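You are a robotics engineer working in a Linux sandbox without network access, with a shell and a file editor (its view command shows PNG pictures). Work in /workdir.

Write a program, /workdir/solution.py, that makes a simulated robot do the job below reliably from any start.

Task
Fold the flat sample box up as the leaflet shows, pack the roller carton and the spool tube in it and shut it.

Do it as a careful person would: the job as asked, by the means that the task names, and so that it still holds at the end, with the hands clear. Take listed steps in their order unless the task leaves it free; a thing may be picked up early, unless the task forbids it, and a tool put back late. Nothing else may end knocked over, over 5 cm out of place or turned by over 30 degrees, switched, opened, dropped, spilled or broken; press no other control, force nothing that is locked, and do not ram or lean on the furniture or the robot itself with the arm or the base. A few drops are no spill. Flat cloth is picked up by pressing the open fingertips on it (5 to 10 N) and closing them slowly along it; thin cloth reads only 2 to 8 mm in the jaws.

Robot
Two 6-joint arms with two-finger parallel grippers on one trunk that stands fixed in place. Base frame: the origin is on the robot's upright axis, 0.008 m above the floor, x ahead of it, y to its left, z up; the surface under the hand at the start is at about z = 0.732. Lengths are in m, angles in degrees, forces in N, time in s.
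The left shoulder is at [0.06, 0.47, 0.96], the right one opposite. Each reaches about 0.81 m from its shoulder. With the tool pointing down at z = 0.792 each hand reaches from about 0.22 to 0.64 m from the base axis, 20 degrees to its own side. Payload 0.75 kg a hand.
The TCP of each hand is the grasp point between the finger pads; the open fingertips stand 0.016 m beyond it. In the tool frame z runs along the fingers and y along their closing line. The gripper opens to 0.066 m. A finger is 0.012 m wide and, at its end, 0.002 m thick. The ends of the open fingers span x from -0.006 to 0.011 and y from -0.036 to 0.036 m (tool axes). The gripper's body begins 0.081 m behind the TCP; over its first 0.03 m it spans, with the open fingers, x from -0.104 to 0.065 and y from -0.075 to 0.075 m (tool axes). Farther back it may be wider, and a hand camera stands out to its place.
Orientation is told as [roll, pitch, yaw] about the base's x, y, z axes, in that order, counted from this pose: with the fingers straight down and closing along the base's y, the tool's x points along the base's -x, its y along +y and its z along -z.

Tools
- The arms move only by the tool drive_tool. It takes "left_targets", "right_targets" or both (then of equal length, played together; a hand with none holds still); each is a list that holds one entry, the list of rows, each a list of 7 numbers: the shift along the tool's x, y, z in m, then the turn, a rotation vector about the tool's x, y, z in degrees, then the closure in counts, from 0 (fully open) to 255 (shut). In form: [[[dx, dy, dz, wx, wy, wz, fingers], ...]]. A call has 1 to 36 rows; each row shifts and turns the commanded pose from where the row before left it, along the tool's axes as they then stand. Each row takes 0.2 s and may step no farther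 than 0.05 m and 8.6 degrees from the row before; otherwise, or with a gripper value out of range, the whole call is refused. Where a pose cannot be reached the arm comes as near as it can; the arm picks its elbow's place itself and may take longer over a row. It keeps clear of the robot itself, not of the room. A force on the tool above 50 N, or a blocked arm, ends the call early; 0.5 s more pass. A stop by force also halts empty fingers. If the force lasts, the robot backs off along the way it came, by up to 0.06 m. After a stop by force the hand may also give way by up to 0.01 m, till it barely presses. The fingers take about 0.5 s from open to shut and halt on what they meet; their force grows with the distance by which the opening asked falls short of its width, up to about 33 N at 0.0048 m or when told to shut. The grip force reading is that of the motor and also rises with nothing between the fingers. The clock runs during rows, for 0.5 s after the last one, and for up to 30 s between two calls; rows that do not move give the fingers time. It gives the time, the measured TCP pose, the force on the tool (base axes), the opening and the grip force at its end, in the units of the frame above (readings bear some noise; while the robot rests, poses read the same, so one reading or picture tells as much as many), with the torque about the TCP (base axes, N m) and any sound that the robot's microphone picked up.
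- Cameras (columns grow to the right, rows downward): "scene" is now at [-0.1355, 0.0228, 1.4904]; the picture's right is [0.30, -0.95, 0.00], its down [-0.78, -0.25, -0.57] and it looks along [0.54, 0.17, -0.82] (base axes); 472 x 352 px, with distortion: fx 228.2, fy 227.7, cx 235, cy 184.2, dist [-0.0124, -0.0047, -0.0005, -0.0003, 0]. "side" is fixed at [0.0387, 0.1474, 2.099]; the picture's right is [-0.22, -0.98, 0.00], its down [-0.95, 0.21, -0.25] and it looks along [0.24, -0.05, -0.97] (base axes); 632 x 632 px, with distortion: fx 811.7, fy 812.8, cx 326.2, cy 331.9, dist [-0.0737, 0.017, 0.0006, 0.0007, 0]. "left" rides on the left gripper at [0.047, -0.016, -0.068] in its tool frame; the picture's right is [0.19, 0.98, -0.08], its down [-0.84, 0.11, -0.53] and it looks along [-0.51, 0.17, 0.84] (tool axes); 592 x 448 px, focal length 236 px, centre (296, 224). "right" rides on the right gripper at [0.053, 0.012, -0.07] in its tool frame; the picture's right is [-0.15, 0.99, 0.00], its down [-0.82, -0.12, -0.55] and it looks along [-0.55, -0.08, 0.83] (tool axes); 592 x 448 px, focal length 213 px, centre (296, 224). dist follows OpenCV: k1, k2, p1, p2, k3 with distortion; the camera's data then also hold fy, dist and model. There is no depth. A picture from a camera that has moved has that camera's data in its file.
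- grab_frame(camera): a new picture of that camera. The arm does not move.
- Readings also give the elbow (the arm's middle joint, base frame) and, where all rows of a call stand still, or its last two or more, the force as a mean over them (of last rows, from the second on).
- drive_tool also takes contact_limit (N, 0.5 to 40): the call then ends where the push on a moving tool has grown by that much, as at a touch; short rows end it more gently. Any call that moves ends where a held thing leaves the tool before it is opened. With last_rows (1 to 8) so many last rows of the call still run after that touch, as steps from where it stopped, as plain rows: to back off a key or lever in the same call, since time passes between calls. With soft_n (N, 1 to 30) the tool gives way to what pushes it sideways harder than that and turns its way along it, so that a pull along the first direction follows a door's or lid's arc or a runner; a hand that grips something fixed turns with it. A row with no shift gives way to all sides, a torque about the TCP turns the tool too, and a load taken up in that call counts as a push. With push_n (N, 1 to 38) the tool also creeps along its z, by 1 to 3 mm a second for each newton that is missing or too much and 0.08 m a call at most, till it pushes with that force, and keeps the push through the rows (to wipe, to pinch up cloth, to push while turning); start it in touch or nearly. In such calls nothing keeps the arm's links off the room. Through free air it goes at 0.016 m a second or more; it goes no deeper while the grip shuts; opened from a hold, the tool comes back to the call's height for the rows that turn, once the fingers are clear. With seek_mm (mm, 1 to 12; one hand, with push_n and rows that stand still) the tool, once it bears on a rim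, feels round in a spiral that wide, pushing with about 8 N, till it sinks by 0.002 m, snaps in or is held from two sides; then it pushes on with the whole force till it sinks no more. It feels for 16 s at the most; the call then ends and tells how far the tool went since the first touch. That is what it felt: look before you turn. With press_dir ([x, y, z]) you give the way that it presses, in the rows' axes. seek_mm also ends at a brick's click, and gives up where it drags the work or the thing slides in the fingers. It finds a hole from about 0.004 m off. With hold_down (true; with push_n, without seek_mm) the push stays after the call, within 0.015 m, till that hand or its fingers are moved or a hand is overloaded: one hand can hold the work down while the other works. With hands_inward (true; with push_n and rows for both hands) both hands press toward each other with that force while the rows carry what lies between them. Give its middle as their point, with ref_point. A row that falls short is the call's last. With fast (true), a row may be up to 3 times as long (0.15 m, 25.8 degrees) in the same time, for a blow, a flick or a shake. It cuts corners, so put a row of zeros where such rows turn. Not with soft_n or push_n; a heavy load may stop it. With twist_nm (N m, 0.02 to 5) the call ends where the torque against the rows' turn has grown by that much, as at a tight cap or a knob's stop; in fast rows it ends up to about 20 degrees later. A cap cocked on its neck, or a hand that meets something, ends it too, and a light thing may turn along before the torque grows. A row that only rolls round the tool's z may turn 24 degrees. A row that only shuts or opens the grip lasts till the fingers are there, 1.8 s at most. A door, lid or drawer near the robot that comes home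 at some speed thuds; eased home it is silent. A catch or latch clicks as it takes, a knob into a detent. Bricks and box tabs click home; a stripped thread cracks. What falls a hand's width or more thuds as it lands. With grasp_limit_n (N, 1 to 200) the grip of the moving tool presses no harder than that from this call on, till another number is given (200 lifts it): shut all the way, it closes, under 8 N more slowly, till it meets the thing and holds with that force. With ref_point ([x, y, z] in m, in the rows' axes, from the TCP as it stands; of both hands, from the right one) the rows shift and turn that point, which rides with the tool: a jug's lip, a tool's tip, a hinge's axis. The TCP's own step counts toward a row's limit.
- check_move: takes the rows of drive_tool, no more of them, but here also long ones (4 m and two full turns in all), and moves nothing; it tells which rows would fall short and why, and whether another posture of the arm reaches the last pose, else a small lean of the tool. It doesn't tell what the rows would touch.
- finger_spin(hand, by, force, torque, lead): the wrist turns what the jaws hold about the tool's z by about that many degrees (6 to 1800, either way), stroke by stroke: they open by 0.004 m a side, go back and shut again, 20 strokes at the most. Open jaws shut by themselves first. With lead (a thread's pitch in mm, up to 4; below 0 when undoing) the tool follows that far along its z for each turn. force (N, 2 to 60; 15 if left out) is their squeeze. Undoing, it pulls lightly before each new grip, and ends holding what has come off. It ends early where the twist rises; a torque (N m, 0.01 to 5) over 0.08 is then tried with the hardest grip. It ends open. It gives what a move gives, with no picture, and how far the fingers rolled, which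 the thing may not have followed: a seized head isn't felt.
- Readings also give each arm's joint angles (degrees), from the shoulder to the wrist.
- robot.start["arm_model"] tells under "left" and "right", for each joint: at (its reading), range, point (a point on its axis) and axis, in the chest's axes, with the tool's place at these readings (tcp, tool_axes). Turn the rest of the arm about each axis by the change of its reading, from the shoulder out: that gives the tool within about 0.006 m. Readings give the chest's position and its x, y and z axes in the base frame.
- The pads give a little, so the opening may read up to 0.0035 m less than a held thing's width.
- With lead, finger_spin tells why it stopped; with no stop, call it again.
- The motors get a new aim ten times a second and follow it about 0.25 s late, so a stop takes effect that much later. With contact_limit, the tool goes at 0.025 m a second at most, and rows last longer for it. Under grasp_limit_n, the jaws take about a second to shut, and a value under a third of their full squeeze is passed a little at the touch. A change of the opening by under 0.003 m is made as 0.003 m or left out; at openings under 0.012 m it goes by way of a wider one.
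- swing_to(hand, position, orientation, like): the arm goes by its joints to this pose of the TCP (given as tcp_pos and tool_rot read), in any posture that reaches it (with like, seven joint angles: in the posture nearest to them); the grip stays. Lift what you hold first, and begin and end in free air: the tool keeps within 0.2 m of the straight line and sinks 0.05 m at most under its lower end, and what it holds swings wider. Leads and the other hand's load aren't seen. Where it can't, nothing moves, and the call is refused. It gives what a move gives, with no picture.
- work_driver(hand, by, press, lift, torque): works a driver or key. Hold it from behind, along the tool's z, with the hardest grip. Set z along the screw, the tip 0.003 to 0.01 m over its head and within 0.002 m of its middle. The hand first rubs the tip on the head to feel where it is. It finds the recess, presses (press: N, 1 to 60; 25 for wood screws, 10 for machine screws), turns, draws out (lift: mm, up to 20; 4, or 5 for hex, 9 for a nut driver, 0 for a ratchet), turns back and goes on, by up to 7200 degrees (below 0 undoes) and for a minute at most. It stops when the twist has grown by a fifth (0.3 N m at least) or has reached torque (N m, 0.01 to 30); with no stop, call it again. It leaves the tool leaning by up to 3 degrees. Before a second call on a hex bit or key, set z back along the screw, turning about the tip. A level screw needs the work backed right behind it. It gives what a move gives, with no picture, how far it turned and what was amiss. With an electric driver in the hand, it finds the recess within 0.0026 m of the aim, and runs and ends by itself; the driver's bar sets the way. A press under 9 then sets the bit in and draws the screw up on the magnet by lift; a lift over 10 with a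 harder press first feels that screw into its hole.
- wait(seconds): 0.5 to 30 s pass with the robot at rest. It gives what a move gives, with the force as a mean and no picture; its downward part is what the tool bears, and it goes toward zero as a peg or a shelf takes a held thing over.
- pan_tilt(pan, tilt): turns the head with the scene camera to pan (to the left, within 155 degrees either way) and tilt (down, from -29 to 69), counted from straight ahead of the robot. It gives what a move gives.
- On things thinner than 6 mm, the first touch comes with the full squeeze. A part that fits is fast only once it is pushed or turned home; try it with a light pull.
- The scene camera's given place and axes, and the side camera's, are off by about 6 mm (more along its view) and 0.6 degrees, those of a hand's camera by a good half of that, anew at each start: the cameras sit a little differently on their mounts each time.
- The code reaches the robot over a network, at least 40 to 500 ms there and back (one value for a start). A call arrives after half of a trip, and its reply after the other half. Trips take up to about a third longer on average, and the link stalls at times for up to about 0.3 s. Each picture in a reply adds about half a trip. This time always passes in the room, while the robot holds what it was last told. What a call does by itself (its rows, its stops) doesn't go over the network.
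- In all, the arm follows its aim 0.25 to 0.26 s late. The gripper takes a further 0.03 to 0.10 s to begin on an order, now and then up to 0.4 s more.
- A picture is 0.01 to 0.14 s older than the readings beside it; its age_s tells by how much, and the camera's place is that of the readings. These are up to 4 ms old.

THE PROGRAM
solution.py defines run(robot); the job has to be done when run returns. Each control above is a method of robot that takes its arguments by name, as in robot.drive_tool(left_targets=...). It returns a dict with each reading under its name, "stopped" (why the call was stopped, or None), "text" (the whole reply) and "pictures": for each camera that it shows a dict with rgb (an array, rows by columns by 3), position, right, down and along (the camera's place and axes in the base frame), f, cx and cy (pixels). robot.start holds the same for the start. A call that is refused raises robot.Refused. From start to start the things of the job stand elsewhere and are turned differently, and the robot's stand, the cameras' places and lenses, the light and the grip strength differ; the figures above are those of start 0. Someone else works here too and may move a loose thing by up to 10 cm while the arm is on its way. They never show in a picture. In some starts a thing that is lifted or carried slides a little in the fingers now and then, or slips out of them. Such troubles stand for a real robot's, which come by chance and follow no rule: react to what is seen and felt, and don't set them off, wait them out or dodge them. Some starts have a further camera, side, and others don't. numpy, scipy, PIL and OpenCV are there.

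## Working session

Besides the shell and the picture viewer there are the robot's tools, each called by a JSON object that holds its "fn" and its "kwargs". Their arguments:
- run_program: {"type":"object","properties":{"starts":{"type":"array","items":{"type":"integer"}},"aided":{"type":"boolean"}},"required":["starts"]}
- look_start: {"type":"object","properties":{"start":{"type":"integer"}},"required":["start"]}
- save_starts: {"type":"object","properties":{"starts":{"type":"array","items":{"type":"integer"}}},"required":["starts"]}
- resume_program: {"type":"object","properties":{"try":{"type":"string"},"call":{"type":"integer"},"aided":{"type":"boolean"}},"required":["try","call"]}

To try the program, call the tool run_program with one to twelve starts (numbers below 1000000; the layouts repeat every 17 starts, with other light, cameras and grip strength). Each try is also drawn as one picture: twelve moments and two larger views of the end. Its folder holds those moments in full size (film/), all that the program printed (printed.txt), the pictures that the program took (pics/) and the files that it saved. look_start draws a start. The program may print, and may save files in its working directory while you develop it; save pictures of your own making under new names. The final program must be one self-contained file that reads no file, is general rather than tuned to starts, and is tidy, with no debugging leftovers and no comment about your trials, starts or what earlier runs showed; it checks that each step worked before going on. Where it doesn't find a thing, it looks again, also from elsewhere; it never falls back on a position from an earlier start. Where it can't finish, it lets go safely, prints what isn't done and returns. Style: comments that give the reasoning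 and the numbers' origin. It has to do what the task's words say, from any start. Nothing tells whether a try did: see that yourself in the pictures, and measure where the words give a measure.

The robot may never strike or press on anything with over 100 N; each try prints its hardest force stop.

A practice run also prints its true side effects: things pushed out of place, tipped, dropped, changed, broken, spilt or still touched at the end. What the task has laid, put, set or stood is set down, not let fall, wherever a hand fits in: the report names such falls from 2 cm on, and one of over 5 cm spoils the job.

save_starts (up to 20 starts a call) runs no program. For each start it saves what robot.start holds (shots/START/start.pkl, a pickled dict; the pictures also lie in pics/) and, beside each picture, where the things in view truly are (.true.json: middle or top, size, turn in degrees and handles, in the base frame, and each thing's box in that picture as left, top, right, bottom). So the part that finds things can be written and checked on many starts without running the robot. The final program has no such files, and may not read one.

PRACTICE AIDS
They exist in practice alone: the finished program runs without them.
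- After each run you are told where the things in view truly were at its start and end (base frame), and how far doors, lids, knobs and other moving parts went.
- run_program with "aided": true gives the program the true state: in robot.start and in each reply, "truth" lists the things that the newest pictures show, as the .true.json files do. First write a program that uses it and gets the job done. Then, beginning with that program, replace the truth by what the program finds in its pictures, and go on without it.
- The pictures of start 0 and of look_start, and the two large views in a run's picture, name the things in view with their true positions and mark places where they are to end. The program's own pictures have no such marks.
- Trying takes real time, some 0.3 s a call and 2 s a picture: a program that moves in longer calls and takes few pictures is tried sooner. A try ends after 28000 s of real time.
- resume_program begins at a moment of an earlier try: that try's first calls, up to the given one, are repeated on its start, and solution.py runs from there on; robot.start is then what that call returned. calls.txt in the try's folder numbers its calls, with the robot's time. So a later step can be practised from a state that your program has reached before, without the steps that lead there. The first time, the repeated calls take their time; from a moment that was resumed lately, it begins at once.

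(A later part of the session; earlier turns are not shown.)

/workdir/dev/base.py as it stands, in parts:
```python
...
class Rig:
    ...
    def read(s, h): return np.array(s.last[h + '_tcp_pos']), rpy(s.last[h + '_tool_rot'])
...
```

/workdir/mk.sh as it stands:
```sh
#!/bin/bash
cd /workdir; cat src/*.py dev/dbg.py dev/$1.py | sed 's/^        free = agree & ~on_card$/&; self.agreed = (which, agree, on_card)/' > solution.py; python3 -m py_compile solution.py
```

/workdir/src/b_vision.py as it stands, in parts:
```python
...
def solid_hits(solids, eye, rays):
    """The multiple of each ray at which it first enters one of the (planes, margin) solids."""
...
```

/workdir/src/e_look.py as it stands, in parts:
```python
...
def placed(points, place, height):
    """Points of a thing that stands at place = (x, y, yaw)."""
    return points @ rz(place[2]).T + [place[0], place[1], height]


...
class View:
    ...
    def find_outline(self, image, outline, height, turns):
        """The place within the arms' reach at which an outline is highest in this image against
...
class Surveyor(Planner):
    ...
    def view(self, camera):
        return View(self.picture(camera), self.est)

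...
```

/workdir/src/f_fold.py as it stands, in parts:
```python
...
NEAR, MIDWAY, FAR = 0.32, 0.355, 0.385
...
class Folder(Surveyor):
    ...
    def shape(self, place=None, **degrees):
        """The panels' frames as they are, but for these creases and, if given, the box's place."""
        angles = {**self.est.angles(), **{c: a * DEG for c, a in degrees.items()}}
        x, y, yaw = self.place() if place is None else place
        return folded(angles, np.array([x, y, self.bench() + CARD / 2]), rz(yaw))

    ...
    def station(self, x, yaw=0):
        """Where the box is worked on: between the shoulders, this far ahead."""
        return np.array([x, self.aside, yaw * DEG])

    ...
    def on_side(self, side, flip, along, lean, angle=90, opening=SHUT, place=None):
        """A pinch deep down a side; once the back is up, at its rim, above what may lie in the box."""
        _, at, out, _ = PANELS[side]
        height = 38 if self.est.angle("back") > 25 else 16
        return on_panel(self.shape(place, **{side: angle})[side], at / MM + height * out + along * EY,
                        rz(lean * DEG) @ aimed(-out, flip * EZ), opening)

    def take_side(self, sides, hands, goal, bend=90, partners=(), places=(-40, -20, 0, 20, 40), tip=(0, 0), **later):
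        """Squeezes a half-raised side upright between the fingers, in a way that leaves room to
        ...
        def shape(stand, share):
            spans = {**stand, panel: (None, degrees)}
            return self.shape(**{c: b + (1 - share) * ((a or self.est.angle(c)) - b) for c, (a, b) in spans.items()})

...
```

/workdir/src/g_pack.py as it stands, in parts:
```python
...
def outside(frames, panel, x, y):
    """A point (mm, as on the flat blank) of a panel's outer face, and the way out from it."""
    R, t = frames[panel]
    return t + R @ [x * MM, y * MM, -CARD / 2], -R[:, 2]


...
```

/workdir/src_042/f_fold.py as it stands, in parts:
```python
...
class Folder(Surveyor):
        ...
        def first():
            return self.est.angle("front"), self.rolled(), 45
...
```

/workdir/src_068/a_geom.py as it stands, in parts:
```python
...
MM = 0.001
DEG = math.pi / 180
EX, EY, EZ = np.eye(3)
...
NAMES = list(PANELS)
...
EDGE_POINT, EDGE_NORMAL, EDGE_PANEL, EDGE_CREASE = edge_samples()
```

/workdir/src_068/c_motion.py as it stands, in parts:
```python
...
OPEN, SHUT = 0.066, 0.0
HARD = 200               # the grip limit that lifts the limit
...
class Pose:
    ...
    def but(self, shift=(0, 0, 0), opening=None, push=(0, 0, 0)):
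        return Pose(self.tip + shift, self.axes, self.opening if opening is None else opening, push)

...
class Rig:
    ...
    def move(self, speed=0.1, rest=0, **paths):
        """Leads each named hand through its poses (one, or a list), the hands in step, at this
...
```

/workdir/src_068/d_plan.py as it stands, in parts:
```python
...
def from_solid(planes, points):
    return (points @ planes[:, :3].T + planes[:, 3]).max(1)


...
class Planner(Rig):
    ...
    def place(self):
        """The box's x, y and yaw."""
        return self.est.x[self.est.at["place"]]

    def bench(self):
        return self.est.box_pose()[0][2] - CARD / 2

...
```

```bash
cd /workdir && cp -r src src_074 && cat src/g_pack.py
```

```text
# ---------------------------------------------------------------- packing and shutting

OVER_WALLS = 0.064       # the lift that clears the 51 mm walls, with the loaded arm's sag


def other_item(name):
    return next(item for item in ITEMS if item != name)


def outside(frames, panel, x, y):
    """A point (mm, as on the flat blank) of a panel's outer face, and the way out from it."""
    R, t = frames[panel]
    return t + R @ [x * MM, y * MM, -CARD / 2], -R[:, 2]


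def spanning(first, second, flip, roll):
    """The pose with one fingertip on each of two faces. The fingers point as far down as they
    can, and are then rolled about the line between their tips."""
    closing = unit(second[0] - first[0])
    along = rot(roll * DEG * closing) @ unit(closing * closing[2] - EZ)
    # A finger's end is 10 mm wide, so one corner touches before its middle does.
    a, b = (p + n * 5 * MM * abs(n @ np.cross(closing, along)) for p, n in (first, second))
    closing = unit(b - a)
    axes = aimed(along - closing * (along @ closing), flip * closing)
    return Pose((a + b) / 2 - 3.4 * MM * axes[:, 0], axes, np.linalg.norm(b - a))


class Job(Folder):

    def carry(self, name, goals, costs, height, lift, offsets=(0,)):
        """Takes an item across its width and sets it down at the best of these places. Taken at
        an offset (mm) from its middle, it turns in the fingers till one end drags."""
        width = ITEMS[name][1]

        def pose(flip, lean, tilt, along, spare, place, level, opening=None):
            opening = opening or min(width + spare * MM, OPEN)
            above = 6 + 5 * abs(math.sin(lean * DEG)) + opening / MM / 3 * abs(math.sin(tilt * DEG))
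            return on_panel((rz(place[2]), np.array([*place[:2], level])), (along, 0, above),
                            rx(tilt * DEG) @ ry(lean * DEG) @ aimed(-EZ, flip * EY), opening)

        def path(hand, grip, goal):
            """At full stretch the shoulder's motor cannot lift. So the item is drawn in as it
            rises, which takes 0.023 off that load with each cm."""
            place, level = self.items[name]
            first = pose(*grip, place, level)
            load = abs(weight_torques(hand, inverse(hand, first.tip, first.axes))[1])
            drawn = place + unit((SHOULDER[hand] - first.tip) * [1, 1, 0]) * max(load - 1.67, 0) / 2.3
            # The last half of the way is broadside on, so that an item that falls cannot bridge two walls.
            shift, across = planned + wrap(goal - planned) - drawn, rz(goal[2])[:, 1]
            broadside = shift @ across * across
            way = [drawn + k * broadside + min(2 * k, 1) * (shift - broadside) for k in np.linspace(0, 1, 5)]
            return [first, pose(*grip, drawn, level + 0.025), *(pose(*grip, at, self.bench() + lift) for at in way),
                    pose(*grip, goal, height, width + 0.01)]

        def awkward(grip):
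            """The plainer a grip the better, and no fingertip is to come down on the other item."""
            _, lean, tilt, along, spare = grip
            span = placed(np.linspace((along * MM, -0.5, 0), (along * MM, 0.5, 0), 9) * [1, width + (spare + 8) * MM, 1], *self.items[name])
            gap = clearance(self.corners(other_item(name)), span)
            return abs(lean) / 200 + abs(tilt) / 12 + abs(along) / 50 + (24 - spare) / 20 + math.exp(-gap / (2 * MM))

        def taking(hand, grip):
            """The jaws need room both open and shut, or they could take a wall with the item."""
            poses = [(pose(*grip, *self.items[name], opening), frames) for opening in (None, width)]
            return self.risk(hand, poses, (name, "bottom"), (), 4) + awkward(grip)
        for _ in range(4):
            if self.roll[name]:
                raise Cramped("the " + name + " stands on edge")
            frames, planned = self.est.frames(), self.items[name][0]
            grips = list(itertools.product(FLIPS, (0, -15, 15, -30, 30, -37, 37, -45, 45), (0, -10, 10), offsets, (24, 13)))
            grips = {h: sorted((taking(h, g), g) for g in grips) for h in HANDS}
            ways = [(h, g, k, turn) for h in HANDS for cost, g in grips[h][:30] if cost < 2.5
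                    for k in range(len(goals)) for turn in (0, math.pi)]
            hand, grip, k, turn = self.choose(
                "carry the " + name, ways, lambda h, g, k, turn: [(p, frames) for p in path(h, g, goals[k] + [0, 0, turn])],
                (name, "bottom"), dislike=lambda _, g, k, turn: awkward(g) + costs[k], limit=3.5)
            self.take_turn(hand)
            self.travel(hand, pose(*grip, *self.items[name], OPEN).back(0.09))
            if self.still_there(name, hand, planned) and taking(hand, grip) < 4:
                self.move(0.06, rest=2, **{hand: [pose(*grip, *self.items[name]).but(up * EZ) for up in (0.05, 0.028)]})
                if self.still_there(name, hand, planned):
                    break
        else:
            raise Stuck("the " + name + " is not where it was")
        first, *rest = path(hand, grip, goals[k] + [0, 0, turn])
        self.move(0.04, rest=1, **{hand: [first.but(0.024 * EZ), first]})
        # Light card, so a light grip: 8 N carries it with a wide margin.
        self.move(0.05, rest=8, grasp_limit_n=8, **{hand: first.but(opening=SHUT)})
        try:
            for leg, speed in ((rest[:2], 0.05), (rest[2:-1], 0.1), (rest[-1:], 0.05)):
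                if abs(self.est.opening[hand] - width) > 0.007:
                    raise Stuck("the " + name + " is not in the fingers")
                self.move(speed, rest=1, go_on=0, **{hand: [p.but(opening=SHUT) for p in leg]})
        finally:
            self.put_item(name, np.array([*self.tip(hand)[:2], goals[k][2]]))
        self.withdraw(hand, lift + 0.01, width + 0.01)

    def still_there(self, name, hand, planned):
        """Looks at an item, and for the other, from above; if it has gone, seeks it. Where one
        of its ends is out of view, its place along itself stays as it was."""
        before, roll, view = self.items[name][0], self.roll[name], self.view(hand)
        self.find_item(other_item(name), view, least=0.7)
        shown = self.find_item(name, view)
        if not shown:
            self.park(hand)
            self.locate(name)
            return False
        place = self.items[name][0]
        place[2] = planned[2] + wrap(2 * (place[2] - planned[2])) / 2
        along = rz(place[2])[:, 0]
        if shown < 0.8 and abs((place - before) @ along) < 0.025:
            place -= (place - before) @ along * along
        self.put_item(name, place)
        return bool(roll) == bool(self.roll[name]) and (abs(place - planned) < [0.02, 0.02, 15 * DEG]).all()

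    def set_aside(self, name, zone):
        """Puts an item on a free spot of the bench, outside this outline and in easy reach."""
        edge, place = rim(item_corners(name)[[0, 2, 6, 4]], 6, 0)[0], self.items[name][0]
        spots = np.mgrid[0.26:0.7:0.02, -0.1:0.6:0.02, 0:math.pi:30 * DEG].reshape(3, -1).T
        points = np.array([placed(edge, spot, self.bench()) for spot in spots])
        reach = np.linalg.norm(spots[:, :2] - SHOULDER["left"][:2], axis=1)
        room = np.min([clearance(zone, points), clearance(self.corners(other_item(name)), points),
                       -self.off_bench(points).max(1), points[..., 0].min(1) - 0.2, reach - 0.2,
                       [from_solid(self.obstacles["leaflet"], p).min() - 0.04 for p in points]], 0)
        cost = 10 * np.maximum(0.05 - room, 0) + np.linalg.norm(spots[:, :2] - place[:2], axis=1) + 3 * np.maximum(reach - 0.54, 0)
        some = np.argsort(cost)[np.r_[:16, 16:256:8]]
        lift = OVER_WALLS if self.locked and clearance(zone, self.corners(name)) < 0 else 0.032
        self.carry(name, spots[some], 5 * (cost[some] - cost.min()), self.bench(), lift, (0, -22, 22))
        self.locate(name)

    def fetch(self, name):
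        """An item that is only just in reach cannot be taken far; it is first brought nearer."""
        try:
            self.set_aside(name, card_points(self.est.frames()))
        except Cramped:
            self.drag(name)

    def beside(self, name):
        """How far to the left of an item's middle the nearest wall or other item stands."""
        place, level = self.items[name]
        points = np.r_[card_points(self.est.frames()), wires(self.corners(other_item(name)))]
        x, y, z = ((points - [*place[:2], level]) @ rz(place[2])).T
        return min(y[(abs(x) < 0.03) & (abs(z - 0.035) < 0.02)], key=abs, default=np.inf)

    def drag(self, name):
        """An item that cannot be gripped is drawn with one fingertip on its top: out from beside
        a wall, or else nearer. The jaws open meanwhile, so that the other finger keeps the wall
        from coming along. An item on edge is drawn sideways, which lays it down."""
        length, width, _ = ITEMS[name]
        neighbour = self.beside(name)
        hemmed = abs(neighbour) < width / 2 + 0.03           # the room that an open finger needs
        sideways, far = hemmed or self.roll[name], 8 + 0.6 * width / MM if hemmed else 50

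        def pose(hand, flip, lean, end, drawn=0):
            corners, (along, across, _) = self.corners(name), rz(self.items[name][0][2]).T
            point = corners[corners[:, 2] > corners[:, 2].max() - MM].mean(0) + 0.32 * end * length * along
            back = neighbour * across if hemmed else point - SHOULDER[hand]
            back = back @ across * across if sideways else back
            return on_panel((rz(math.atan2(back[1], back[0])), point), (-drawn, 0, 2),
                            ry(-lean * DEG) @ aimed(-EZ, flip * EX), (13 + drawn) * MM, -flip)
        hand, *way = self.choose(
            "reach the " + name, itertools.product(HANDS, FLIPS, (22, 30, 40, 50), (0,) if sideways else (1, -1)),
            lambda *way: [(pose(*way, drawn), self.est.frames()) for drawn in (0, far)], (name,),
            dislike=lambda hand, flip, lean, end: 0.2 * (hand != self.busy) + lean / 100)
        self.take_turn(hand)
        self.travel(hand, pose(hand, *way).back(0.07).but(opening=OPEN))
        if self.still_there(name, hand, self.items[name][0]):
            first = pose(hand, *way)
            self.move(0.05, grasp_limit_n=HARD, **{hand: [first.back(0.04), first]})
            self.move(0.03, push_n=5, press_dir=(-first.axes[2]).tolist(), **{hand: [first] * 6 + [pose(hand, *way, far)]})
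            self.arms[hand].restart(self.est.joints[hand])        # the push has moved the command
            self.withdraw(hand)
            self.locate(name)

    def make_room(self):
        """Moves the items out of the way that the blank will take."""
        self.choose_station()
        # The hand that raises the front needs 60 mm of clear bench before the inner wall's edge.
        needed = np.r_[EDGE_POINT, brick((20, 90), (235,), (0,))]
        zone = np.vstack([placed(EDGE_POINT, self.place(), 0)] + [placed(needed, self.station(x), 0) for x in (NEAR, FAR)])
        for name in [*ITEMS] * 2:
            if clearance(zone, placed(rim(item_corners(name)[[0, 2, 6, 4]], 6, 0)[0], *self.items[name])) < 0.015:
                try:
                    self.set_aside(name, zone)
                except Cramped:
                    self.fetch(name)

    def first_side(self):
        self.calibrate("right", [(0.32, 15, 0), (0.24, 30, 60)])
        for hand, s in (("right", 1), ("left", -1)):
            self.calibrate(hand, [(0.2, 30, 90 * s), (0.21, 45, -30 * s), (0.21, 15, 150 * s)])
        self.raise_side(2)

    def second_side(self):
        """The blank now lies where the rest is done, so the arms' errors are taken there too."""
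        for hand in (self.busy, other(self.busy)):
            s = 1 if hand == "right" else -1
            self.calibrate(hand, [(0.2, 0, -30 * s), (0.2, 15, 90 * s)])
        self.raise_side(1)

    def pack(self, name, y, leeway):
        """Lays an item across the box at y (mm), clear of where the wings and the flap will come
        down. One that has slipped out of the fingers is taken up again, wherever it has fallen."""
        for rounds_left in (3, 2, 1, 0):
            middle, axes = self.est.box_pose()
            goal, laid = np.array([*(middle + y * MM * axes[:, 1])[:2], self.place()[2]]), True
            try:
                self.carry(name, [goal], [0], self.bench() + CARD, OVER_WALLS)
            except Cramped:
                laid = False
                self.fetch(name)
            self.inspect(self.busy, 0)
            if not self.find_item(name, self.view(self.busy)):
                self.locate(name)
            middle, axes = self.est.box_pose()
            corners = (self.corners(name) - middle) @ axes / MM
            inside = (abs(corners - [0, -5, 0]) < [77, 61, 30]).all() and abs(corners[:, 1].mean() - y) < leeway
            if inside and (laid or not rounds_left):
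                self.packed_at = corners[:, 1].mean()
                return
        raise Stuck("the " + name + " does not lie flat in the box")

    def on_wing(self, s, flip, roll, back, lid, wing, squeeze=0):
        """One fingertip on the lid and the other on a wing, near its free edge."""
        frames = self.shape(back=back, lid=lid, **{"wing+": wing, "wing-": wing})
        pose = spanning(outside(frames, "lid", s * (56 - wing / 4), -222),
                        outside(frames, "wing+" if s > 0 else "wing-", s * 111, -222), flip, s * roll)
        return pose.but(push=frames["bottom"][0] @ [-s * squeeze, 0, 0] + 2.5 * frames["lid"][0][:, 2]), frames

    def tuck_wings(self):
        """The wings pass inside the sides only while both are pushed past square, and that has
        to be done while the lid is still steep. The hands' pushes cancel, so the box stays put."""
        goal = self.station(MIDWAY, -18)
        self.bring(goal, 6)
        _, hold, goal = self.take_side(["side-"], ["left"], goal, places=(20,), back=86, lid=36)
        self.slide("left", goal)
        self.move(0.05, left=hold(90).but(push=press(15)))

        # The wings meet the sides once the lid has leant over by 44 degrees. At much less than 35,
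        # the finger's push would be too level, and would shove the box once that is let go.
        upright = 90 - 0.4 * max(self.est.angle("lid"), 0)        # a soft lid leaves the back wall behind
        leant, slack = 125 - upright, KEEPS * WING_BEND - 15

        def rise(flip, last_roll):
            back, lid = self.est.angle("back"), self.est.angle("lid")
            stages = np.linspace((back, lid), (upright, leant), 6)
            return [self.on_wing(1, flip, np.interp(b + l, (45, 85, 108), (72, 58, last_roll)), b, l, slack) for b, l in stages]
        # Back wall, lid, wings, and the push on the wings.
        squeeze = [(upright, leant, slack), (upright, leant - 1, 73, 1), (upright, leant - 3, 88, 3), (upright, leant - 3, 101, 5),
                   (upright, leant + 8, 101, 5), (88, 52, 101, 5), (89, 58, 101, 5)]
        touched = ("lid", "wing+", "wing-")
        _, *far = self.choose("raise the lid", itertools.product(["right"], FLIPS, (45, 55, 35)),
                              lambda _, *way: rise(*way) + [self.on_wing(1, *way, 90, 62, 100)], touched,
                              dislike=lambda _, flip, roll: abs(roll - 50) / 100)
        self.travel("right", rise(*far)[0][0].back(0.025), touched)
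        self.look(*HANDS)
        path = [pose for pose, _ in rise(*far)]
        for crease, angle in (("back", upright - 2), ("lid", leant + 2), ("back ear+", 89), ("back ear-", 89)):
            self.est.expect(crease, angle, 6)
        self.move(0.05, right=path)
        self.withdraw("left", 0.07, 0.024)
        _, *near = self.choose("reach the near wing", itertools.product(["left"], FLIPS, (5, -5, 15)),
                               lambda _, *way: [self.on_wing(-1, *way, *s) for s in squeeze[::3]],
                               touched, self.on_wing(1, *far, *squeeze[3])[:1])
        self.travel("left", self.on_wing(-1, *near, *squeeze[0])[0].back(0.04), touched)
        self.look(*HANDS, doubt=5)

        def together(*stages):
            self.move(0.03, rest=1, right=[self.on_wing(1, *far, *s)[0] for s in stages],
                      left=[self.on_wing(-1, *near, *s)[0] for s in stages])
        together(*squeeze)
        # Wings that sit on the sides hold the hands up, or else spread and slip out from under them.
        left, right = (self.lag(hand) @ self.est.box_pose()[1] for hand in HANDS)
        if min(left[2], right[2]) > 0.007 or left[0] - right[0] > 0.016:
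            for crease, angle in (("back", 48), ("lid", 30), ("wing+", 40), ("wing-", 40)):
                self.est.expect(crease, angle, 10)
            raise Stuck("a wing sits on a side")
        together((90, 63, 98, 5), (90, 63, 70))
        for crease, angle in (("back", 89), ("wing+", 87), ("wing-", 87), ("back ear+", 90), ("back ear-", 90)):
            self.est.expect(crease, angle, 3)
        # On a smooth bench the sloping lid drives the box forward, by up to 30 mm, and stays higher.
        self.est.x[self.est.at["place"][:2]] += 0.01 * self.est.box_pose()[1][:2, 1]
        self.est.expect("lid", 61, 6)
        self.withdraw("left")

    def on_lid(self, flip, roll, lid, newtons):
        """The second finger comes down on the front wall, so the lid ends flush with that."""
        frames = self.shape(back=90, lid=lid)
        return spanning(outside(frames, "lid", 0, -235), outside(frames, "lid", 0, -268), flip, roll).but(push=press(newtons))

    def tuck_flap(self):
        """One finger lowers the lid while the other holds the flap past square. The right hand
        takes that push from behind the back wall."""
        def shape(lid, flap):
            return self.shape(back=90, lid=lid, flap=flap)

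        def on_flap(flip, roll, lid, flap, squeeze=0, depth=26):
            frames = shape(lid, flap)
            pose = spanning(outside(frames, "lid", 0, -215), outside(frames, "flap", 0, -260.3 - depth), flip, roll)
            return pose.but(push=frames["bottom"][0] @ [0, -squeeze, -3 - 3 * (lid > 70)])

        def behind(flip, roll, newtons=0):
            frames = self.shape(back=90)
            return spanning(outside(frames, "back", -28, -108), outside(frames, "back", 28, -108),
                            flip, roll).but(push=newtons * frames["bottom"][0][:, 1])
        lid = self.est.angle("lid")
        _, *way = self.choose("tuck the flap in", itertools.product(["left"], FLIPS, (0, -15, 15, -30, 30)),
                              lambda _, *way: [(on_flap(*way, *s), shape(*s)) for s in ((lid, 50), (77, 103))], NAMES,
                              [self.aim("right")], lambda _, flip, roll: abs(roll) / 200)
        self.travel("left", on_flap(*way, lid, 50).but(0.04 * EZ))
        self.look("scene", "left", doubt=12)
        self.require(back=72, lid=50)
        lid = max(self.est.angle("lid") + self.est.angle("back") - 90, 62)
        self.move(0.04, left=[on_flap(*way, lid, 50).but(up * EZ) for up in (0.035, 0)])
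        self.withdraw("right")
        _, *prop = self.choose("back the box", itertools.product(["right"], FLIPS, (50, 40, 60)),
                               lambda _, *prop: [(behind(*prop), self.shape(back=90))], NAMES, [self.aim("left")])
        self.travel("right", behind(*prop).back(0.03))
        self.look("scene", *HANDS, doubt=6)
        self.move(0.04, right=behind(*prop))
        stages = [(lid, 80, 4), (lid + 1, 103, 7), (70, 103, 7), (77, 101, 7)]
        self.move(0.03, left=[on_flap(*way, *s) for s in stages], right=[behind(*prop, s[2] + 3) for s in stages])
        self.move(0.03, left=[on_flap(*way, 79, 70, 0, 12), on_flap(*way, 80, 0, 0, 12)], right=behind(*prop, 2))
        self.move(0.03, rest=25, left=[self.on_lid(*way, *s) for s in ((82, 4), (86, 6), (90, 8), (90, 16))],
                  right=[behind(*prop, newtons) for newtons in (2, 2, 3, 7)])
        self.withdraw("right")

    def press_lid(self):
        lid = min(self.est.angle("lid"), 84)
        _, *way = self.choose("press the lid", itertools.product(["left"], FLIPS, (0, -15, 15)),
                              lambda _, *way: [(self.on_lid(*way, lid, 0), self.shape())], NAMES)
        self.travel("left", self.on_lid(*way, lid, 0).but(0.03 * EZ))
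        self.look("left")
        self.move(0.03, rest=25, left=[self.on_lid(*way, *s) for s in ((lid, 4), (90, 8), (90, 20))])

    def shut(self):
        angle = self.est.angle
        for name in ITEMS:
            self.obstacles.pop(name, None)       # they lie below the rim, and go where the box goes
        if angle("back") + angle("lid") < 138:
            # Lying low, the back wall catches under its ears. Nor does a push on a limp lid raise it.
            if angle("back") < 26 or angle("lid") > 30:
                self.bend_wing(1, 65, [{"back": (None, a), "lid": (None, 0)} for a in (88, 75, 65)])
                self.withdraw("left", 0.08)
            if min(angle("wing+"), angle("wing-")) < 40:
                self.fold_wings()
            self.tuck_wings()
        for _ in range(2):
            # Once the lid is down, a flap or a wing that is not inside can only stick out nearly flat.
            if angle("lid") < 76 or angle("flap") < (70 if angle("lid") < 82 else 35):
                self.tuck_flap()
            else:
                self.press_lid()
            flush = self.lag("left")[2] < 0.004
            self.withdraw("left")
            for crease in CREASES:
                self.est.expect(crease, 89, 6 if hangs_on(crease, "lid") else 1.5)
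            self.take_turn("left")
            self.inspect("left", 20, (50, 35, 15))
            if flush and angle("lid") > 86:
                break
        self.require(back=82, lid=80 if flush else 86, flap=35, **{"wing+": 35, "wing-": 35})

    def let_go(self):
        """Sets down an item that is in the fingers, frees both hands and draws them back."""
        for hand in HANDS:
            pose = Pose(*self.est.hand_pose(hand), self.aim(hand).opening)
            if np.linalg.norm(pose.tip - PARKED[hand].tip) < 0.03:
                continue
            if pose.opening == SHUT and self.est.opening[hand] > 0.016 and any(
                    np.linalg.norm(pose.tip[:2] - place[:2]) < 0.02 for place, _ in self.items.values()):
                with contextlib.suppress(Stuck):
                    self.move(0.03, contact_limit=8, **{hand: pose.but((self.bench() + 0.009 - pose.tip[2]) * EZ)})
            with contextlib.suppress(Stuck):
                self.withdraw(hand, 0.07, min(self.est.opening[hand] + 0.024, OPEN))
            self.swing(hand, self.aim(hand).but(max(self.bench() + 0.16 - self.aim(hand).tip[2], 0.02) * EZ))
            self.swing(hand, PARKED[hand])
        for crease in CREASES:
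            if self.est.angle(crease) > 5:
                self.est.expect(crease, self.est.angle(crease), 8)

    def steps(self):
        return [("find the things on the bench", self.survey),
                ("clear the room that the blank needs", self.make_room),
                ("fold up the first side", self.first_side),
                ("fold up the second side", self.second_side),
                ("fold in the back ears", lambda: self.fold_ears("back")),
                ("fold in the front ears", lambda: self.fold_ears("front")),
                ("fold up the front wall", self.raise_front),
                ("roll the front wall over into its slots", self.lock_front),
                ("fold up the back wall", self.raise_back),
                ("fold in the wings and the flap", self.fold_wings),
                ("pack the roller carton", lambda: self.pack("roller carton", -32, 12)),
                ("pack the spool tube", lambda: self.pack("spool tube", 24, 25)),
                ("shut the lid", self.shut)]

    def attempt(self, step, tries=6):
        """Does a step. After a mishap it lets go, looks at how things stand and tries again.
        Gives the last mishap if the step is still not done."""
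        mishap = None
        for _ in range(tries):
            try:
                if mishap and self.bench_edges is not None:
                    self.inspect(self.busy)
                return step()
            except (Stuck, self.robot.Refused) as why:
                mishap = str(why)
                with contextlib.suppress(self.robot.Refused):
                    self.let_go()
        return mishap


def run(robot):
    job = Job(robot)
    steps = job.steps()
    for number, (_, step) in enumerate(steps):
        if mishap := job.attempt(step):
            print(f"Stopped: {mishap}. Not done: {'; '.join(name for name, _ in steps[number:])}.")
            return
    job.let_go()
    print("The box is folded, packed and shut.")
```

```bash
cd /workdir && for f in src/e_look.py src/f_fold.py; do for n in $(awk 'length>120 {print FNR}' $f); do echo "--- $f:$n"; sed -n "$((n-1)),$((n+1))p" $f; done; done
```

```text
--- src/e_look.py:25
    share = (np.arange(count)[:, None] + 0.5) / count
    edges = [(a + share * (b - a), unit(corners.mean(0) - (a + b) / 2)) for a, b in zip(corners, np.roll(corners, -1, 0))]
    return [np.vstack([p + side * width * inward for p, inward in edges]) for side in (1, -1)]
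--- src/e_look.py:77
        def contrast(xy, turn, pairs):
            inner, outer = (self.at(image, placed(p, (0, 0, turn), height) + np.c_[xy, 0 * xy[:, 0]][:, None]) for p in pairs)
            return np.nan_to_num(np.clip(inner - outer, -1, 1), nan=0.3).mean(1)
--- src/e_look.py:143
        on_card = np.isfinite(card_hits(self.est.frames(), pic.eye, view.rays).min(0))
        on_bench = (self.off_bench(ground) < -0.015) & np.isinf(solid_hits([(self.obstacles["leaflet"], 0.01)], pic.eye, view.rays))
        if (on_bench & ~on_card).sum() < 50:
--- src/e_look.py:191
        starts = sorted(starts + list(self.items.get(name, ())[:1]), key=lambda place: -covered(place).sum())
        place, score = max((climb(lambda p: covered(p).sum(), s, rz(s[2]).T * [[0.012], [0.012], [12 * DEG]], 5) for s in starts[:4]),
                           key=lambda found: found[1])
--- src/e_look.py:193
                           key=lambda found: found[1])
        whole = cv2.contourArea(cv2.convexHull(np.float32(pic.project(placed(corners, place, height))))) / view.step ** 2
        score, shown = score / whole, len(covered(place)) / whole
--- src/e_look.py:195
        score, shown = score / whole, len(covered(place)) / whole
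        return (score, shown, place, roll) if shown > 0.36 and score > 0.4 * shown + 0.1 * (1 - shown) else (0, 0, None, 0)

--- src/e_look.py:326
        self.travel(hand, pose(*self.choose(
            "look from above", itertools.product([hand], (0, 0.06), (0, 15, 30, 45, 55), (0, -40, 40), range(0, 360, 30)),
            lambda *way: [(pose(*way), self.est.frames())], (), [self.aim(other(hand))], dislike)))
--- src/e_look.py:369
        view = View(view.pic, self.est)
        foot, _ = view.find_outline(view.pic.light / 0.4, functools.partial(rim, LEAFLET, 10), self.bench(), range(-90, 91, 6))
        self.obstacles["leaflet"] = solid(placed(np.r_[LEAFLET, LEAFLET[:2] + [0.19, 0, 0]], foot, self.bench()))
--- src/f_fold.py:59
        def room(aside):
            return min(from_solid(self.obstacles["leaflet"], placed(EDGE_POINT, (FAR, aside, 0), self.bench())).min(), 0.02)
        self.aside = max(np.arange(-8, 9) * 0.005, key=lambda aside: room(aside) - abs(aside) / 4)
--- src/f_fold.py:115
            cost = 3 * np.linalg.norm((place - start) * [1, 1, 0.25]) + np.exp(-np.array(gaps) / (6 * MM)).sum()
            cost += sum(self.risk(hand, [(carried(pose, here, place), self.est.frames())], NAMES) for hand, pose in holds.items())
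            cost += self.safest(options, path_of, touched, (), dislike, least + trouble + 0.01 - cost)[1]
--- src/f_fold.py:123
            # Between the deck and the leaflet, the best place may lie beyond worse ones.
            around = self.station(x) + np.array(list(itertools.product((-4, -2, 0, 2), (-2.5, 0, 2.5), (-2.5, 0, 2.5)))) * steps
            place, best = climb(ease, max([place, *around], key=ease), steps, 1)
--- src/f_fold.py:135
    def bear_down(self, hand, pose, newtons):
        self.move(0.05, **{hand: [pose.but(5 * MM * EZ)] + [pose.but(push=press(k * newtons)) for k in (0, 0.3, 0.6, 1)]})

--- src/f_fold.py:149
            height += 1.5 + 5 * abs(math.sin(lean * DEG))
            return on_panel(self.est.frames()["bottom"], at / MM - inset * out + along * hinge + height * EZ, axes, width, -flip)

--- src/f_fold.py:160
        hand, top, *hold = self.arrange(
            "lever up a side", x, itertools.product(HANDS, (40, 32), sides, FLIPS, (-50, -25, 0, 25, 50), (0, -10, 10, -20, 20)),
            path, ("bottom", *sides), dislike)
--- src/f_fold.py:188
        # The jaws are quicker than the arm, and would drag the blank if the pin were still on it.
        self.move(0.05, grasp_limit_n=HARD, **{hand: [pose(*hold, 15, width - 4 * MM, 4)] * 3 + [pose(*hold, 15, OPEN, 6)]})
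        self.withdraw(hand)
--- src/f_fold.py:215
                    + [(pose(side, *hold, angle, CARD, at), self.shape(at, **{side: angle})) for at, angle in stops]
                    + [(self.tipped(pose(side, *hold, 90, CARD, there), *tip, there), self.shape(there, **{side: 90}, **later))])

--- src/f_fold.py:221
        hand, share, *hold = self.choose(
            "take a side", itertools.product(hands, (1, 0.6, 0.3), sides, FLIPS, places, (0, -10, 10, -20, 20, -30, 30, -45, 45)),
            path, ("bottom", *sides), partners, dislike)
--- src/f_fold.py:342
        place = functools.partial(self.best_place, FAR, options, work, touched, dislike, 0.2)
        _, hold, _ = self.take_side(["side+"], ["right"], place(right=self.on_side("side+", -1, -20, -30)), 90, [last], (-40, -20), tip)
        self.slide("right", place(right=self.aim("right")))
--- src/f_fold.py:364
            # the lower one, so the finger pushes near it and drags the wall straight.
            push = R @ ([0, np.interp(roll, (25, 50), (0, 7)), 11] if wall > 90 else [0, min(wall / 15 - 3, 0), min(wall / 8, 3)])
            frame = self.est.frames()["bottom"]
--- src/f_fold.py:387
        first, *path = [pose(*grip, *s) for s in stages()]
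        self.move(0.04, left=first.but(0.035 * outward), right=self.tipped(hold(90), tip[0], tip[1] * (self.est.angle("front") < 9)))
        self.move(0.03, left=first.but())
--- src/f_fold.py:419
        tip = (74, min(self.est.angle("back") * 0.6 + self.est.angle("lid") * 0.45 - 18, 0))
        rise = [(21, 8, -10, 6), (28, 10, -13, 12), (42, 10, -14, 11), (60, 10, -14, 9), (75, 10, -14, 8), (92, 16, -14, 9)]
        fall = [(80, 8, 0, 2), (68, 5, 0, 0), (56, 3, 0, 0)]
--- src/f_fold.py:503
                     (88, 72, 180, 26, 10, OPEN), (88, 86, 180, dips[0], 10, OPEN), (88, 86, 180, dips[0], 10, None),
                     (88, 103, 180, dips[1], 5, None), (88, 120, 180, dips[2], 0, None), (88, 135, 180, dips[3], 0, None),
                     (88, 135, 180, 0, 0, OPEN), (88, 135, 150, -4, 0, OPEN), (88, 135, 120, -8, 0, OPEN),
--- src/f_fold.py:506
                     (88, 135, 90, -12, 0, OPEN), (90, 135, 90, -12, 0, 0.047), (90, 150, 90, -12, 0, 0.039)]
            return [(max(wall - 22, 18), roll - 8, 180, 8, 15, OPEN)] + [(w + r - max(r, roll), max(r, roll), *rest) for w, r, *rest in later]

--- src/f_fold.py:551
                break
            self.move(0.02, rest=4, grasp_limit_n=HARD, left=[home.but(0.008 * EZ, 0.03), pose(flip, 90, 158, 90, -12, 0, 0.033)])
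        self.withdraw(hand, 0.07, 0.03)
```

```bash
cd /workdir && cat > e1.py <<'EOF'
import glob
def sub(f,a,b):
    p=glob.glob(f'src/{f}_*.py')[0]; s=open(p).read()
    assert s.count(a)==1,(s.count(a),a)
    open(p,'w').write(s.replace(a,b))
sub('e','''(a + b) / 2)) for a, b in zip(corners, np.roll(corners, -1, 0))]''','''(a + b) / 2))
             for a, b in zip(corners, np.roll(corners, -1, 0))]''')
sub('e','''np.c_[xy, 0 * xy[:, 0]][:, None]) for p in pairs)''','''np.c_[xy, 0 * xy[:, 0]][:, None])
                            for p in pairs)''')
sub('e','''np.isinf(solid_hits([(self.obstacles["leaflet"], 0.01)], pic.eye, view.rays))''','''np.isinf(
            solid_hits([(self.obstacles["leaflet"], 0.01)], pic.eye, view.rays))''')
sub('e','''[12 * DEG]], 5) for s in starts[:4]),
                           key=lambda found: found[1])''','''[12 * DEG]], 5)
                            for s in starts[:4]), key=lambda found: found[1])''')
sub('e','''whole = cv2.contourArea(cv2.convexHull(''','''whole = cv2.contourArea(
            cv2.convexHull(''')
sub('e','''        return (score, shown, place, roll) if shown > 0.36 and score > 0.4 * shown + 0.1 * (1 - shown) else (0, 0, None, 0)''',
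'''        return ((score, shown, place, roll) if shown > 0.36 and score > 0.4 * shown + 0.1 * (1 - shown)
                else (0, 0, None, 0))''')
sub('e','''"look from above", itertools.product(''','''"look from above",
            itertools.product(''')
sub('e','''        foot, _ = view.find_outline(view.pic.light / 0.4,''','''        foot, _ = view.find_outline(
            view.pic.light / 0.4,''')
sub('f','''min(from_solid(self.obstacles["leaflet"], placed(EDGE_POINT, (FAR, aside, 0), self.bench())).min(), 0.02)''',
'''min(from_solid(self.obstacles["leaflet"],
                                  placed(EDGE_POINT, (FAR, aside, 0), self.bench())).min(), 0.02)''')
sub('f',''', NAMES) for hand, pose in holds.items())''',''', NAMES)
                        for hand, pose in holds.items())''')
sub('f','''around = self.station(x) + np.array(list(''','''around = self.station(x) + np.array(
                list(''')
sub('f','''        self.move(0.05, **{hand: [pose.but(5 * MM * EZ)] + [''','''        self.move(0.05, **{hand: [pose.but(5 * MM * EZ)]
                           + [''')
sub('f','''along * hinge + height * EZ, axes, width, -flip)''','''along * hinge + height * EZ,
                            axes, width, -flip)''')
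sub('f','''"lever up a side", x, itertools.product(''','''"lever up a side", x,
            itertools.product(''')
sub('f','''grasp_limit_n=HARD, **{hand: [pose(*hold, 15, width - 4 * MM, 4)]''','''grasp_limit_n=HARD,
                  **{hand: [pose(*hold, 15, width - 4 * MM, 4)]''')
sub('f','''*tip, there), self.shape(there, **{side: 90}, **later))])''','''*tip, there),
                        self.shape(there, **{side: 90}, **later))])''')
sub('f','''"take a side", itertools.product(''','''"take a side",
            itertools.product(''')
sub('f','''        _, hold, _ = self.take_side(["side+"], ["right"], place(right=self.on_side("side+", -1, -20, -30)), 90,''',
'''        _, hold, _ = self.take_side(["side+"], ["right"], place(right=self.on_side("side+", -1, -20, -30)),
                                    90,''')
sub('f','''(0, 7)), 11] if wall > 90 else [0,''','''(0, 7)), 11] if wall > 90
                        else [0,''')
sub('f','''left=first.but(0.035 * outward), right=''','''left=first.but(0.035 * outward),
                  right=''')
sub('f','''(42, 10, -14, 11), (60''','''(42, 10, -14, 11),
                (60''')
sub('f','''(88, 120, 180, dips[2], 0, None), (88, 135''','''(88, 120, 180, dips[2], 0, None),
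                     (88, 135''')
sub('f','''            return [(max(wall - 22, 18), roll - 8, 180, 8, 15, OPEN)] + [(w + r - max(r, roll), max(r, roll), *rest) for w, r, *rest in later]''',
'''            return ([(max(wall - 22, 18), roll - 8, 180, 8, 15, OPEN)]
                    + [(w + r - max(r, roll), max(r, roll), *rest) for w, r, *rest in later])''')
sub('f','''grasp_limit_n=HARD, left=[home.but(0.008 * EZ, 0.03),''','''grasp_limit_n=HARD,
                      left=[home.but(0.008 * EZ, 0.03),''')
sub('g','''0.5, 0), 9) * [1, width + (spare + 8) * MM, 1]''','''0.5, 0), 9)
                          * [1, width + (spare + 8) * MM, 1]''')
sub('g','''-45, 45), (0, -10, 10), offsets''','''-45, 45),
                                           (0, -10, 10), offsets''')
sub('g','''"carry the " + name, ways, lambda''','''"carry the " + name, ways,
                lambda''')
sub('g','''cost = 10 * np.maximum(0.05 - room, 0) + np.linalg.norm(spots[:, :2] - place[:2], axis=1) + 3 * np.maximum(reach - 0.54, 0)''',
'''cost = (10 * np.maximum(0.05 - room, 0) + np.linalg.norm(spots[:, :2] - place[:2], axis=1)
                + 3 * np.maximum(reach - 0.54, 0))''')
sub('g','''.tolist(), **{hand: [first] * 6''','''.tolist(),
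                      **{hand: [first] * 6''')
sub('g','''self.place(), 0)] + [placed(needed''','''self.place(), 0)]
                         + [placed(needed''')
sub('g''',''''',''''') if False else None
EOF
sed -i '$ d' e1.py
cat >> e1.py <<'EOF'
sub('g','''b, l, slack) for b, l in stages]''','''b, l, slack)
                    for b, l in stages]''')
sub('g','''(upright, leant - 3, 88, 3), (upright, leant - 3, 101, 5),
                   (upright''','''(upright, leant - 3, 88, 3),
                   (upright, leant - 3, 101, 5), (upright''')
sub('g','''outside(frames, "lid", 0, -268), flip, roll)''','''outside(frames, "lid", 0, -268),
                        flip, roll)''')
EOF
python3 e1.py && awk 'length>120 {print FILENAME":"FNR": "$0}' src/*.py; python3 - <<'EOF'
import ast,glob
a=''.join(open(f).read() for f in sorted(glob.glob('/workdir/src/*.py')))
b=''.join(open(f).read() for f in sorted(glob.glob('/workdir/src_074/*.py')))
print(ast.dump(ast.parse(a))==ast.dump(ast.parse(b)))
EOF
./mk.sh full; cat dev/full.py; cat sum.py
```

```text
True
Dev.allowed = 4
import sys,glob,re,os
ds=sorted(glob.glob('/workdir/runs/*')); n=int(sys.argv[1]) if len(sys.argv)>1 else 1
for d in ds[-n:]:
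    if not os.path.exists(d+'/out.txt'): print(d,'no log'); continue
    o='== '+d.split('/')[-1]; c=0
    for l in open(d+'/out.txt'):
        l=l.rstrip(); m=re.match(r'(\d+) (dr|sw|wa) t\d+',l)
        if m:
            c=int(m[1])
            if '{' in l: o+=' <%d %s>'%(c,l[l.index('{')+1:][:70].replace("'",''))
        elif l.startswith('CHECKPOINT'): o+=' %s:%s'%(l.split()[1],l.split()[3])
        elif l.startswith('  plan'):
            if re.search(r'=-([6-9]|\d\d)',l.split('|')[-1]): o+='\n  %d %s'%(c,l.strip())
        elif l.startswith('  item'):
            if 'False' in l: o+=' ['+' '.join(l.split()[1:7])+']'
        elif l.startswith(('STEP','   fit','SystemError','EXC ^','      ')): pass
        elif l.strip(): o+='\n  '+l[:200]
    print(o if len(o)<1200 else o[:900]+' ... '+o[-300:])
```

{"fn": "run_program", "kwargs": {"starts": [72,73,74,75,76,77,78,79,80,81,82,83], "aided": true}}

```text
start 72: the program ran to its end; ended at 1305 s after 505 calls; force stops 0; side effects: none; picture: runs/075_start72/film.png
truly, at the start (base frame, m): flat sample box middle [0.46, -0.128, 0.734], turned 157.0 degrees; roller carton middle [0.532, 0.201, 0.743], turned -63.0 degrees; flat sample box inside top [0.459, -0.129, 0.736], turned 157.0 degrees; spool tube middle [0.36, 0.198, 0.744], turned -43.0 degrees; flat sample box right back ear middle [0.32, -0.174, 0.734], turned to 0.0 degrees (shut 90.0, open 0.0); flat sample box back wall middle [0.421, -0.218, 0.734], turned to -0.0 degrees (shut 90.0, open 0.0); flat sample box right side middle [0.359, -0.084, 0.734], turned to 0.0 degrees (shut 90.0, open 0.0); flat sample box right lid wing middle [0.291, -0.266, 0.734], turned to 0.0 degrees (shut 90.0, open 0.0); flat sample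 box lid middle [0.384, -0.303, 0.734], turned to 0.0 degrees (shut 90.0, open 0.0); flat sample box left back ear middle [0.523, -0.262, 0.734], turned to 0.0 degrees (shut 90.0, open 0.0); flat sample box left side middle [0.562, -0.172, 0.734], turned to 0.0 degrees (shut 90.0, open 0.0); flat sample box front wall middle [0.499, -0.038, 0.734], turned to -0.0 degrees (shut 90.0, open 0.0); flat sample box right front ear middle [0.399, 0.008, 0.734], turned to -0.0 degrees (shut 90.0, open 0.0); flat sample box left lid wing middle [0.475, -0.346, 0.734], turned to 0.0 degrees (shut 90.0, open 0.0); flat sample box lid flap middle [0.349, -0.384, 0.734], turned to 0.0 degrees (shut 90.0, open 0.0); flat sample box wall top middle [0.51, -0.013, 0.734], turned to -0.0 degrees (shut 90.0, open 0.0)
truly, at the end (base frame, m): flat sample box middle [0.367, 0.006, 0.734], turned 167.0 degrees; roller carton middle [0.361, -0.024, 0.746], turned -12.0 degrees; flat sample box inside top [0.367, 0.005, 0.736], turned 167.0 degrees; spool tube middle [0.374, 0.031, 0.747], turned -12.0 degrees; flat sample box right back ear middle [0.293, -0.05, 0.759], turned to 89.6 degrees (shut 90.0, open 0.0); flat sample box back wall middle [0.351, -0.066, 0.759], turned to 90.1 degrees (shut 90.0, open 0.0); flat sample box left back ear middle [0.41, -0.076, 0.759], turned to 89.6 degrees (shut 90.0, open 0.0); flat sample box lid middle [0.366, 0.002, 0.782], turned to 90.3 degrees (shut 90.0, open 0.0); flat sample box right lid wing middle [0.286, 0.022, 0.764], turned to 87.7 degrees (shut 90.0, open 0.0); flat sample box right side middle [0.282, 0.025, 0.759], turned to 89.2 degrees (shut 90.0, open 0.0); flat sample box right front ear middle [0.326, 0.088, 0.759],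 turned to 89.6 degrees (shut 90.0, open 0.0); flat sample box left lid wing middle [0.447, -0.014, 0.764], turned to 87.7 degrees (shut 90.0, open 0.0)
truly, parts that move: flat sample box right back ear turns from 90 (shut) to 0 (open) degrees: 0 at the start, -0.1 to 144.1 on the way, 89.6 at the end; flat sample box back wall turns from 90 (shut) to 0 (open) degrees: -0 at the start, -1.2 to 90.5 on the way, 90.1 at the end; flat sample box right side turns from 90 (shut) to 0 (open) degrees: 0 at the start, 0 to 128.4 on the way, 89.2 at the end; flat sample box right lid wing turns from 90 (shut) to 0 (open) degrees: 0 at the start, -0.1 to 122.2 on the way, 87.7 at the end; flat sample box lid turns from 90 (shut) to 0 (open) degrees: 0 at the start, -0.6 to 90.3 on the way, 90.3 at the end; flat sample box left back ear turns from 90 (shut) to 0 (open) degrees: 0 at the start, -0.4 to 145.1 on the way, 89.6 at the end; flat sample box left side turns from 90 (shut) to 0 (open) degrees: 0 at the start, -0.1 to 129.4 on the way, 89.2 at the end; flat sample box front wall turns from 90 (shut) to 0 (open) degrees: -0 at the start, -0.3 to 91.4 on the way, 89.4 at the end
DONE

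start 73: the simulator could not run this start; take another

start 74: the program ran to its end; ended at 1099 s after 489 calls; force stops 0; side effects: sample box hangs over the edge; picture: runs/075_start74/film.png
truly, at the start (base frame, m): flat sample box middle [0.322, -0.118, 0.741], turned 164.0 degrees; roller carton middle [0.449, 0.192, 0.749], turned -133.0 degrees; flat sample box inside top [0.322, -0.119, 0.742], turned 164.0 degrees; spool tube middle [0.319, 0.207, 0.75], turned 37.0 degrees; flat sample box back wall middle [0.294, -0.212, 0.741], turned to -0.0 degrees (shut 90.0, open 0.0); flat sample box left side middle [0.428, -0.149, 0.741], turned to 0.0 degrees (shut 90.0, open 0.0); flat sample box inner wall middle [0.365, 0.029, 0.741], turned to 0.0 degrees (shut 90.0, open 0.0); flat sample box front wall middle [0.35, -0.023, 0.741], turned to -0.0 degrees (shut 90.0, open 0.0); flat sample box right side middle [0.216, -0.087, 0.741], turned to 0.0 degrees (shut 90.0, open 0.0); flat sample box left back ear middle [0.401, -0.243, 0.741], turned to 0.0 degrees (shut 90.0, open 0.0); flat sample box wall top middle [0.358, 0.003, 0.741], turned to -0.0 degrees (shut 90.0, open 0.0); flat sample box right front ear middle [0.244, 0.009, 0.741], turned to -0.0 degrees (shut 90.0, open 0.0); flat sample box left front ear middle [0.456, -0.053, 0.741], turned to -0.0 degrees (shut 90.0, open 0.0); flat sample box right back ear middle [0.189, -0.18, 0.741], turned to 0.0 degrees (shut 90.0, open 0.0); flat sample box lid middle [0.268, -0.301, 0.741], turned to 0.0 degrees (shut 90.0, open 0.0); flat sample box left lid wing middle [0.363, -0.332, 0.741], turned to 0.0 degrees (shut 90.0, open 0.0)
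truly, at the end (base frame, m): flat sample box middle [0.203, -0.108, 0.741], turned 166.0 degrees; roller carton middle [0.536, 0.28, 0.749], turned 119.0 degrees; flat sample box inside top [0.203, -0.109, 0.742], turned 166.0 degrees; spool tube middle [0.337, 0.302, 0.75], turned 0.0 degrees; flat sample box front wall middle [0.227, -0.012, 0.741], turned to 0.0 degrees (shut 90.0, open 0.0); flat sample box right side middle [0.096, -0.08, 0.741], turned to 0.0 degrees (shut 90.0, open 0.0); flat sample box wall top middle [0.234, 0.014, 0.741], turned to -0.0 degrees (shut 90.0, open 0.0); flat sample box left side middle [0.303, -0.133, 0.758], turned to 46.2 degrees (shut 90.0, open 0.0); flat sample box right front ear middle [0.121, 0.017, 0.741], turned to 0.0 degrees (shut 90.0, open 0.0); flat sample box inner wall middle [0.241, 0.04, 0.741], turned to -0.0 degrees (shut 90.0, open 0.0); flat sample box left front ear middle [0.328, -0.036, 0.758], turned to 0.0 degrees (shut 90.0, open 0.0); flat sample box back wall middle [0.179, -0.203, 0.741], turned to -0.0 degrees (shut 90.0, open 0.0); flat sample box right back ear middle [0.072, -0.175, 0.741], turned to 0.0 degrees (shut 90.0, open 0.0); flat sample box left back ear middle [0.279, -0.228, 0.758], turned to 0.0 degrees (shut 90.0, open 0.0); flat sample box lid middle [0.156, -0.293, 0.741], turned to 0.0 degrees (shut 90.0, open 0.0); flat sample box left lid wing middle [0.252, -0.321, 0.741], turned to 0.0 degrees (shut 90.0, open 0.0)
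truly, parts that move: flat sample box back wall turns from 90 (shut) to 0 (open) degrees: -0 at the start, -0 to -0 on the way, -0 at the end; flat sample box left side turns from 90 (shut) to 0 (open) degrees: 0 at the start, 0 to 81.5 on the way, 46.2 at the end; flat sample box inner wall turns from 90 (shut) to 0 (open) degrees: 0 at the start, 0 to 0 on the way, -0 at the end; flat sample box front wall turns from 90 (shut) to 0 (open) degrees: -0 at the start, -0 to 0.1 on the way, 0 at the end; flat sample box right side turns from 90 (shut) to 0 (open) degrees: 0 at the start, 0 to 0 on the way, 0 at the end; flat sample box left back ear turns from 90 (shut) to 0 (open) degrees: 0 at the start, 0 to 0 on the way, 0 at the end; flat sample box wall top turns from 90 (shut) to 0 (open) degrees: -0 at the start, -0 to -0 on the way, -0 at the end; flat sample box right front ear turns from 90 (shut) to 0 (open) degrees: -0 at the start, -0 to -0 on the way, 0 at the end
EXC

start 75: the program ran to its end; ended at 1362 s after 505 calls; force stops 0; side effects: none; picture: runs/075_start75/film.png
truly, at the start (base frame, m): flat sample box middle [0.478, -0.097, 0.737], turned 176.0 degrees; roller carton middle [0.63, 0.241, 0.746], turned -93.0 degrees; flat sample box inside top [0.478, -0.099, 0.739], turned 176.0 degrees; spool tube middle [0.461, 0.215, 0.747], turned -34.0 degrees; flat sample box right back ear middle [0.362, -0.187, 0.737], turned to 0.0 degrees (shut 90.0, open 0.0); flat sample box right side middle [0.368, -0.09, 0.737], turned to 0.0 degrees (shut 90.0, open 0.0); flat sample box back wall middle [0.472, -0.195, 0.737], turned to -0.0 degrees (shut 90.0, open 0.0); flat sample box right lid wing middle [0.365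, -0.284, 0.737], turned to 0.0 degrees (shut 90.0, open 0.0); flat sample box lid middle [0.465, -0.288, 0.737], turned to 0.0 degrees (shut 90.0, open 0.0); flat sample box right front ear middle [0.375, 0.01, 0.737], turned to -0.0 degrees (shut 90.0, open 0.0); flat sample box front wall middle [0.485, 0.001, 0.737], turned to -0.0 degrees (shut 90.0, open 0.0); flat sample box left back ear middle [0.582, -0.202, 0.737], turned to 0.0 degrees (shut 90.0, open 0.0); flat sample box left side middle [0.589, -0.105, 0.737], turned to 0.0 degrees (shut 90.0, open 0.0); flat sample box wall top middle [0.487, 0.028, 0.737], turned to -0.0 degrees (shut 90.0, open 0.0); flat sample box inner wall middle [0.489, 0.055, 0.737], turned to 0.0 degrees (shut 90.0, open 0.0); flat sample box left lid wing middle [0.565, -0.298, 0.737], turned to 0.0 degrees (shut 90.0, open 0.0)
truly, at the end (base frame, m): flat sample box middle [0.365, 0.015, 0.737], turned 163.0 degrees; roller carton middle [0.358, -0.014, 0.749], turned -17.0 degrees; flat sample box inside top [0.365, 0.014, 0.739], turned 163.0 degrees; spool tube middle [0.371, 0.037, 0.75], turned -16.0 degrees; flat sample box right back ear middle [0.288, -0.036, 0.761], turned to 89.5 degrees (shut 90.0, open 0.0); flat sample box back wall middle [0.344, -0.056, 0.761], turned to 89.3 degrees (shut 90.0, open 0.0); flat sample box left back ear middle [0.402, -0.069, 0.761], turned to 89.5 degrees (shut 90.0, open 0.0); flat sample box lid middle [0.364, 0.01, 0.784], turned to 91.5 degrees (shut 90.0, open 0.0); flat sample box right lid wing middle [0.285, 0.036, 0.766], turned to 87.7 degrees (shut 90.0, open 0.0); flat sample box right side middle [0.282, 0.04, 0.761], turned to 89.4 degrees (shut 90.0, open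 0.0); flat sample box right front ear middle [0.331, 0.1, 0.761], turned to 89.6 degrees (shut 90.0, open 0.0); flat sample box left lid wing middle [0.444, -0.011, 0.766], turned to 87.8 degrees (shut 90.0, open 0.0); flat sample box wall top middle [0.386, 0.084, 0.785], turned to 90.7 degrees (shut 90.0, open 0.0); flat sample box left side middle [0.449, -0.009, 0.761], turned to 89.7 degrees (shut 90.0, open 0.0)
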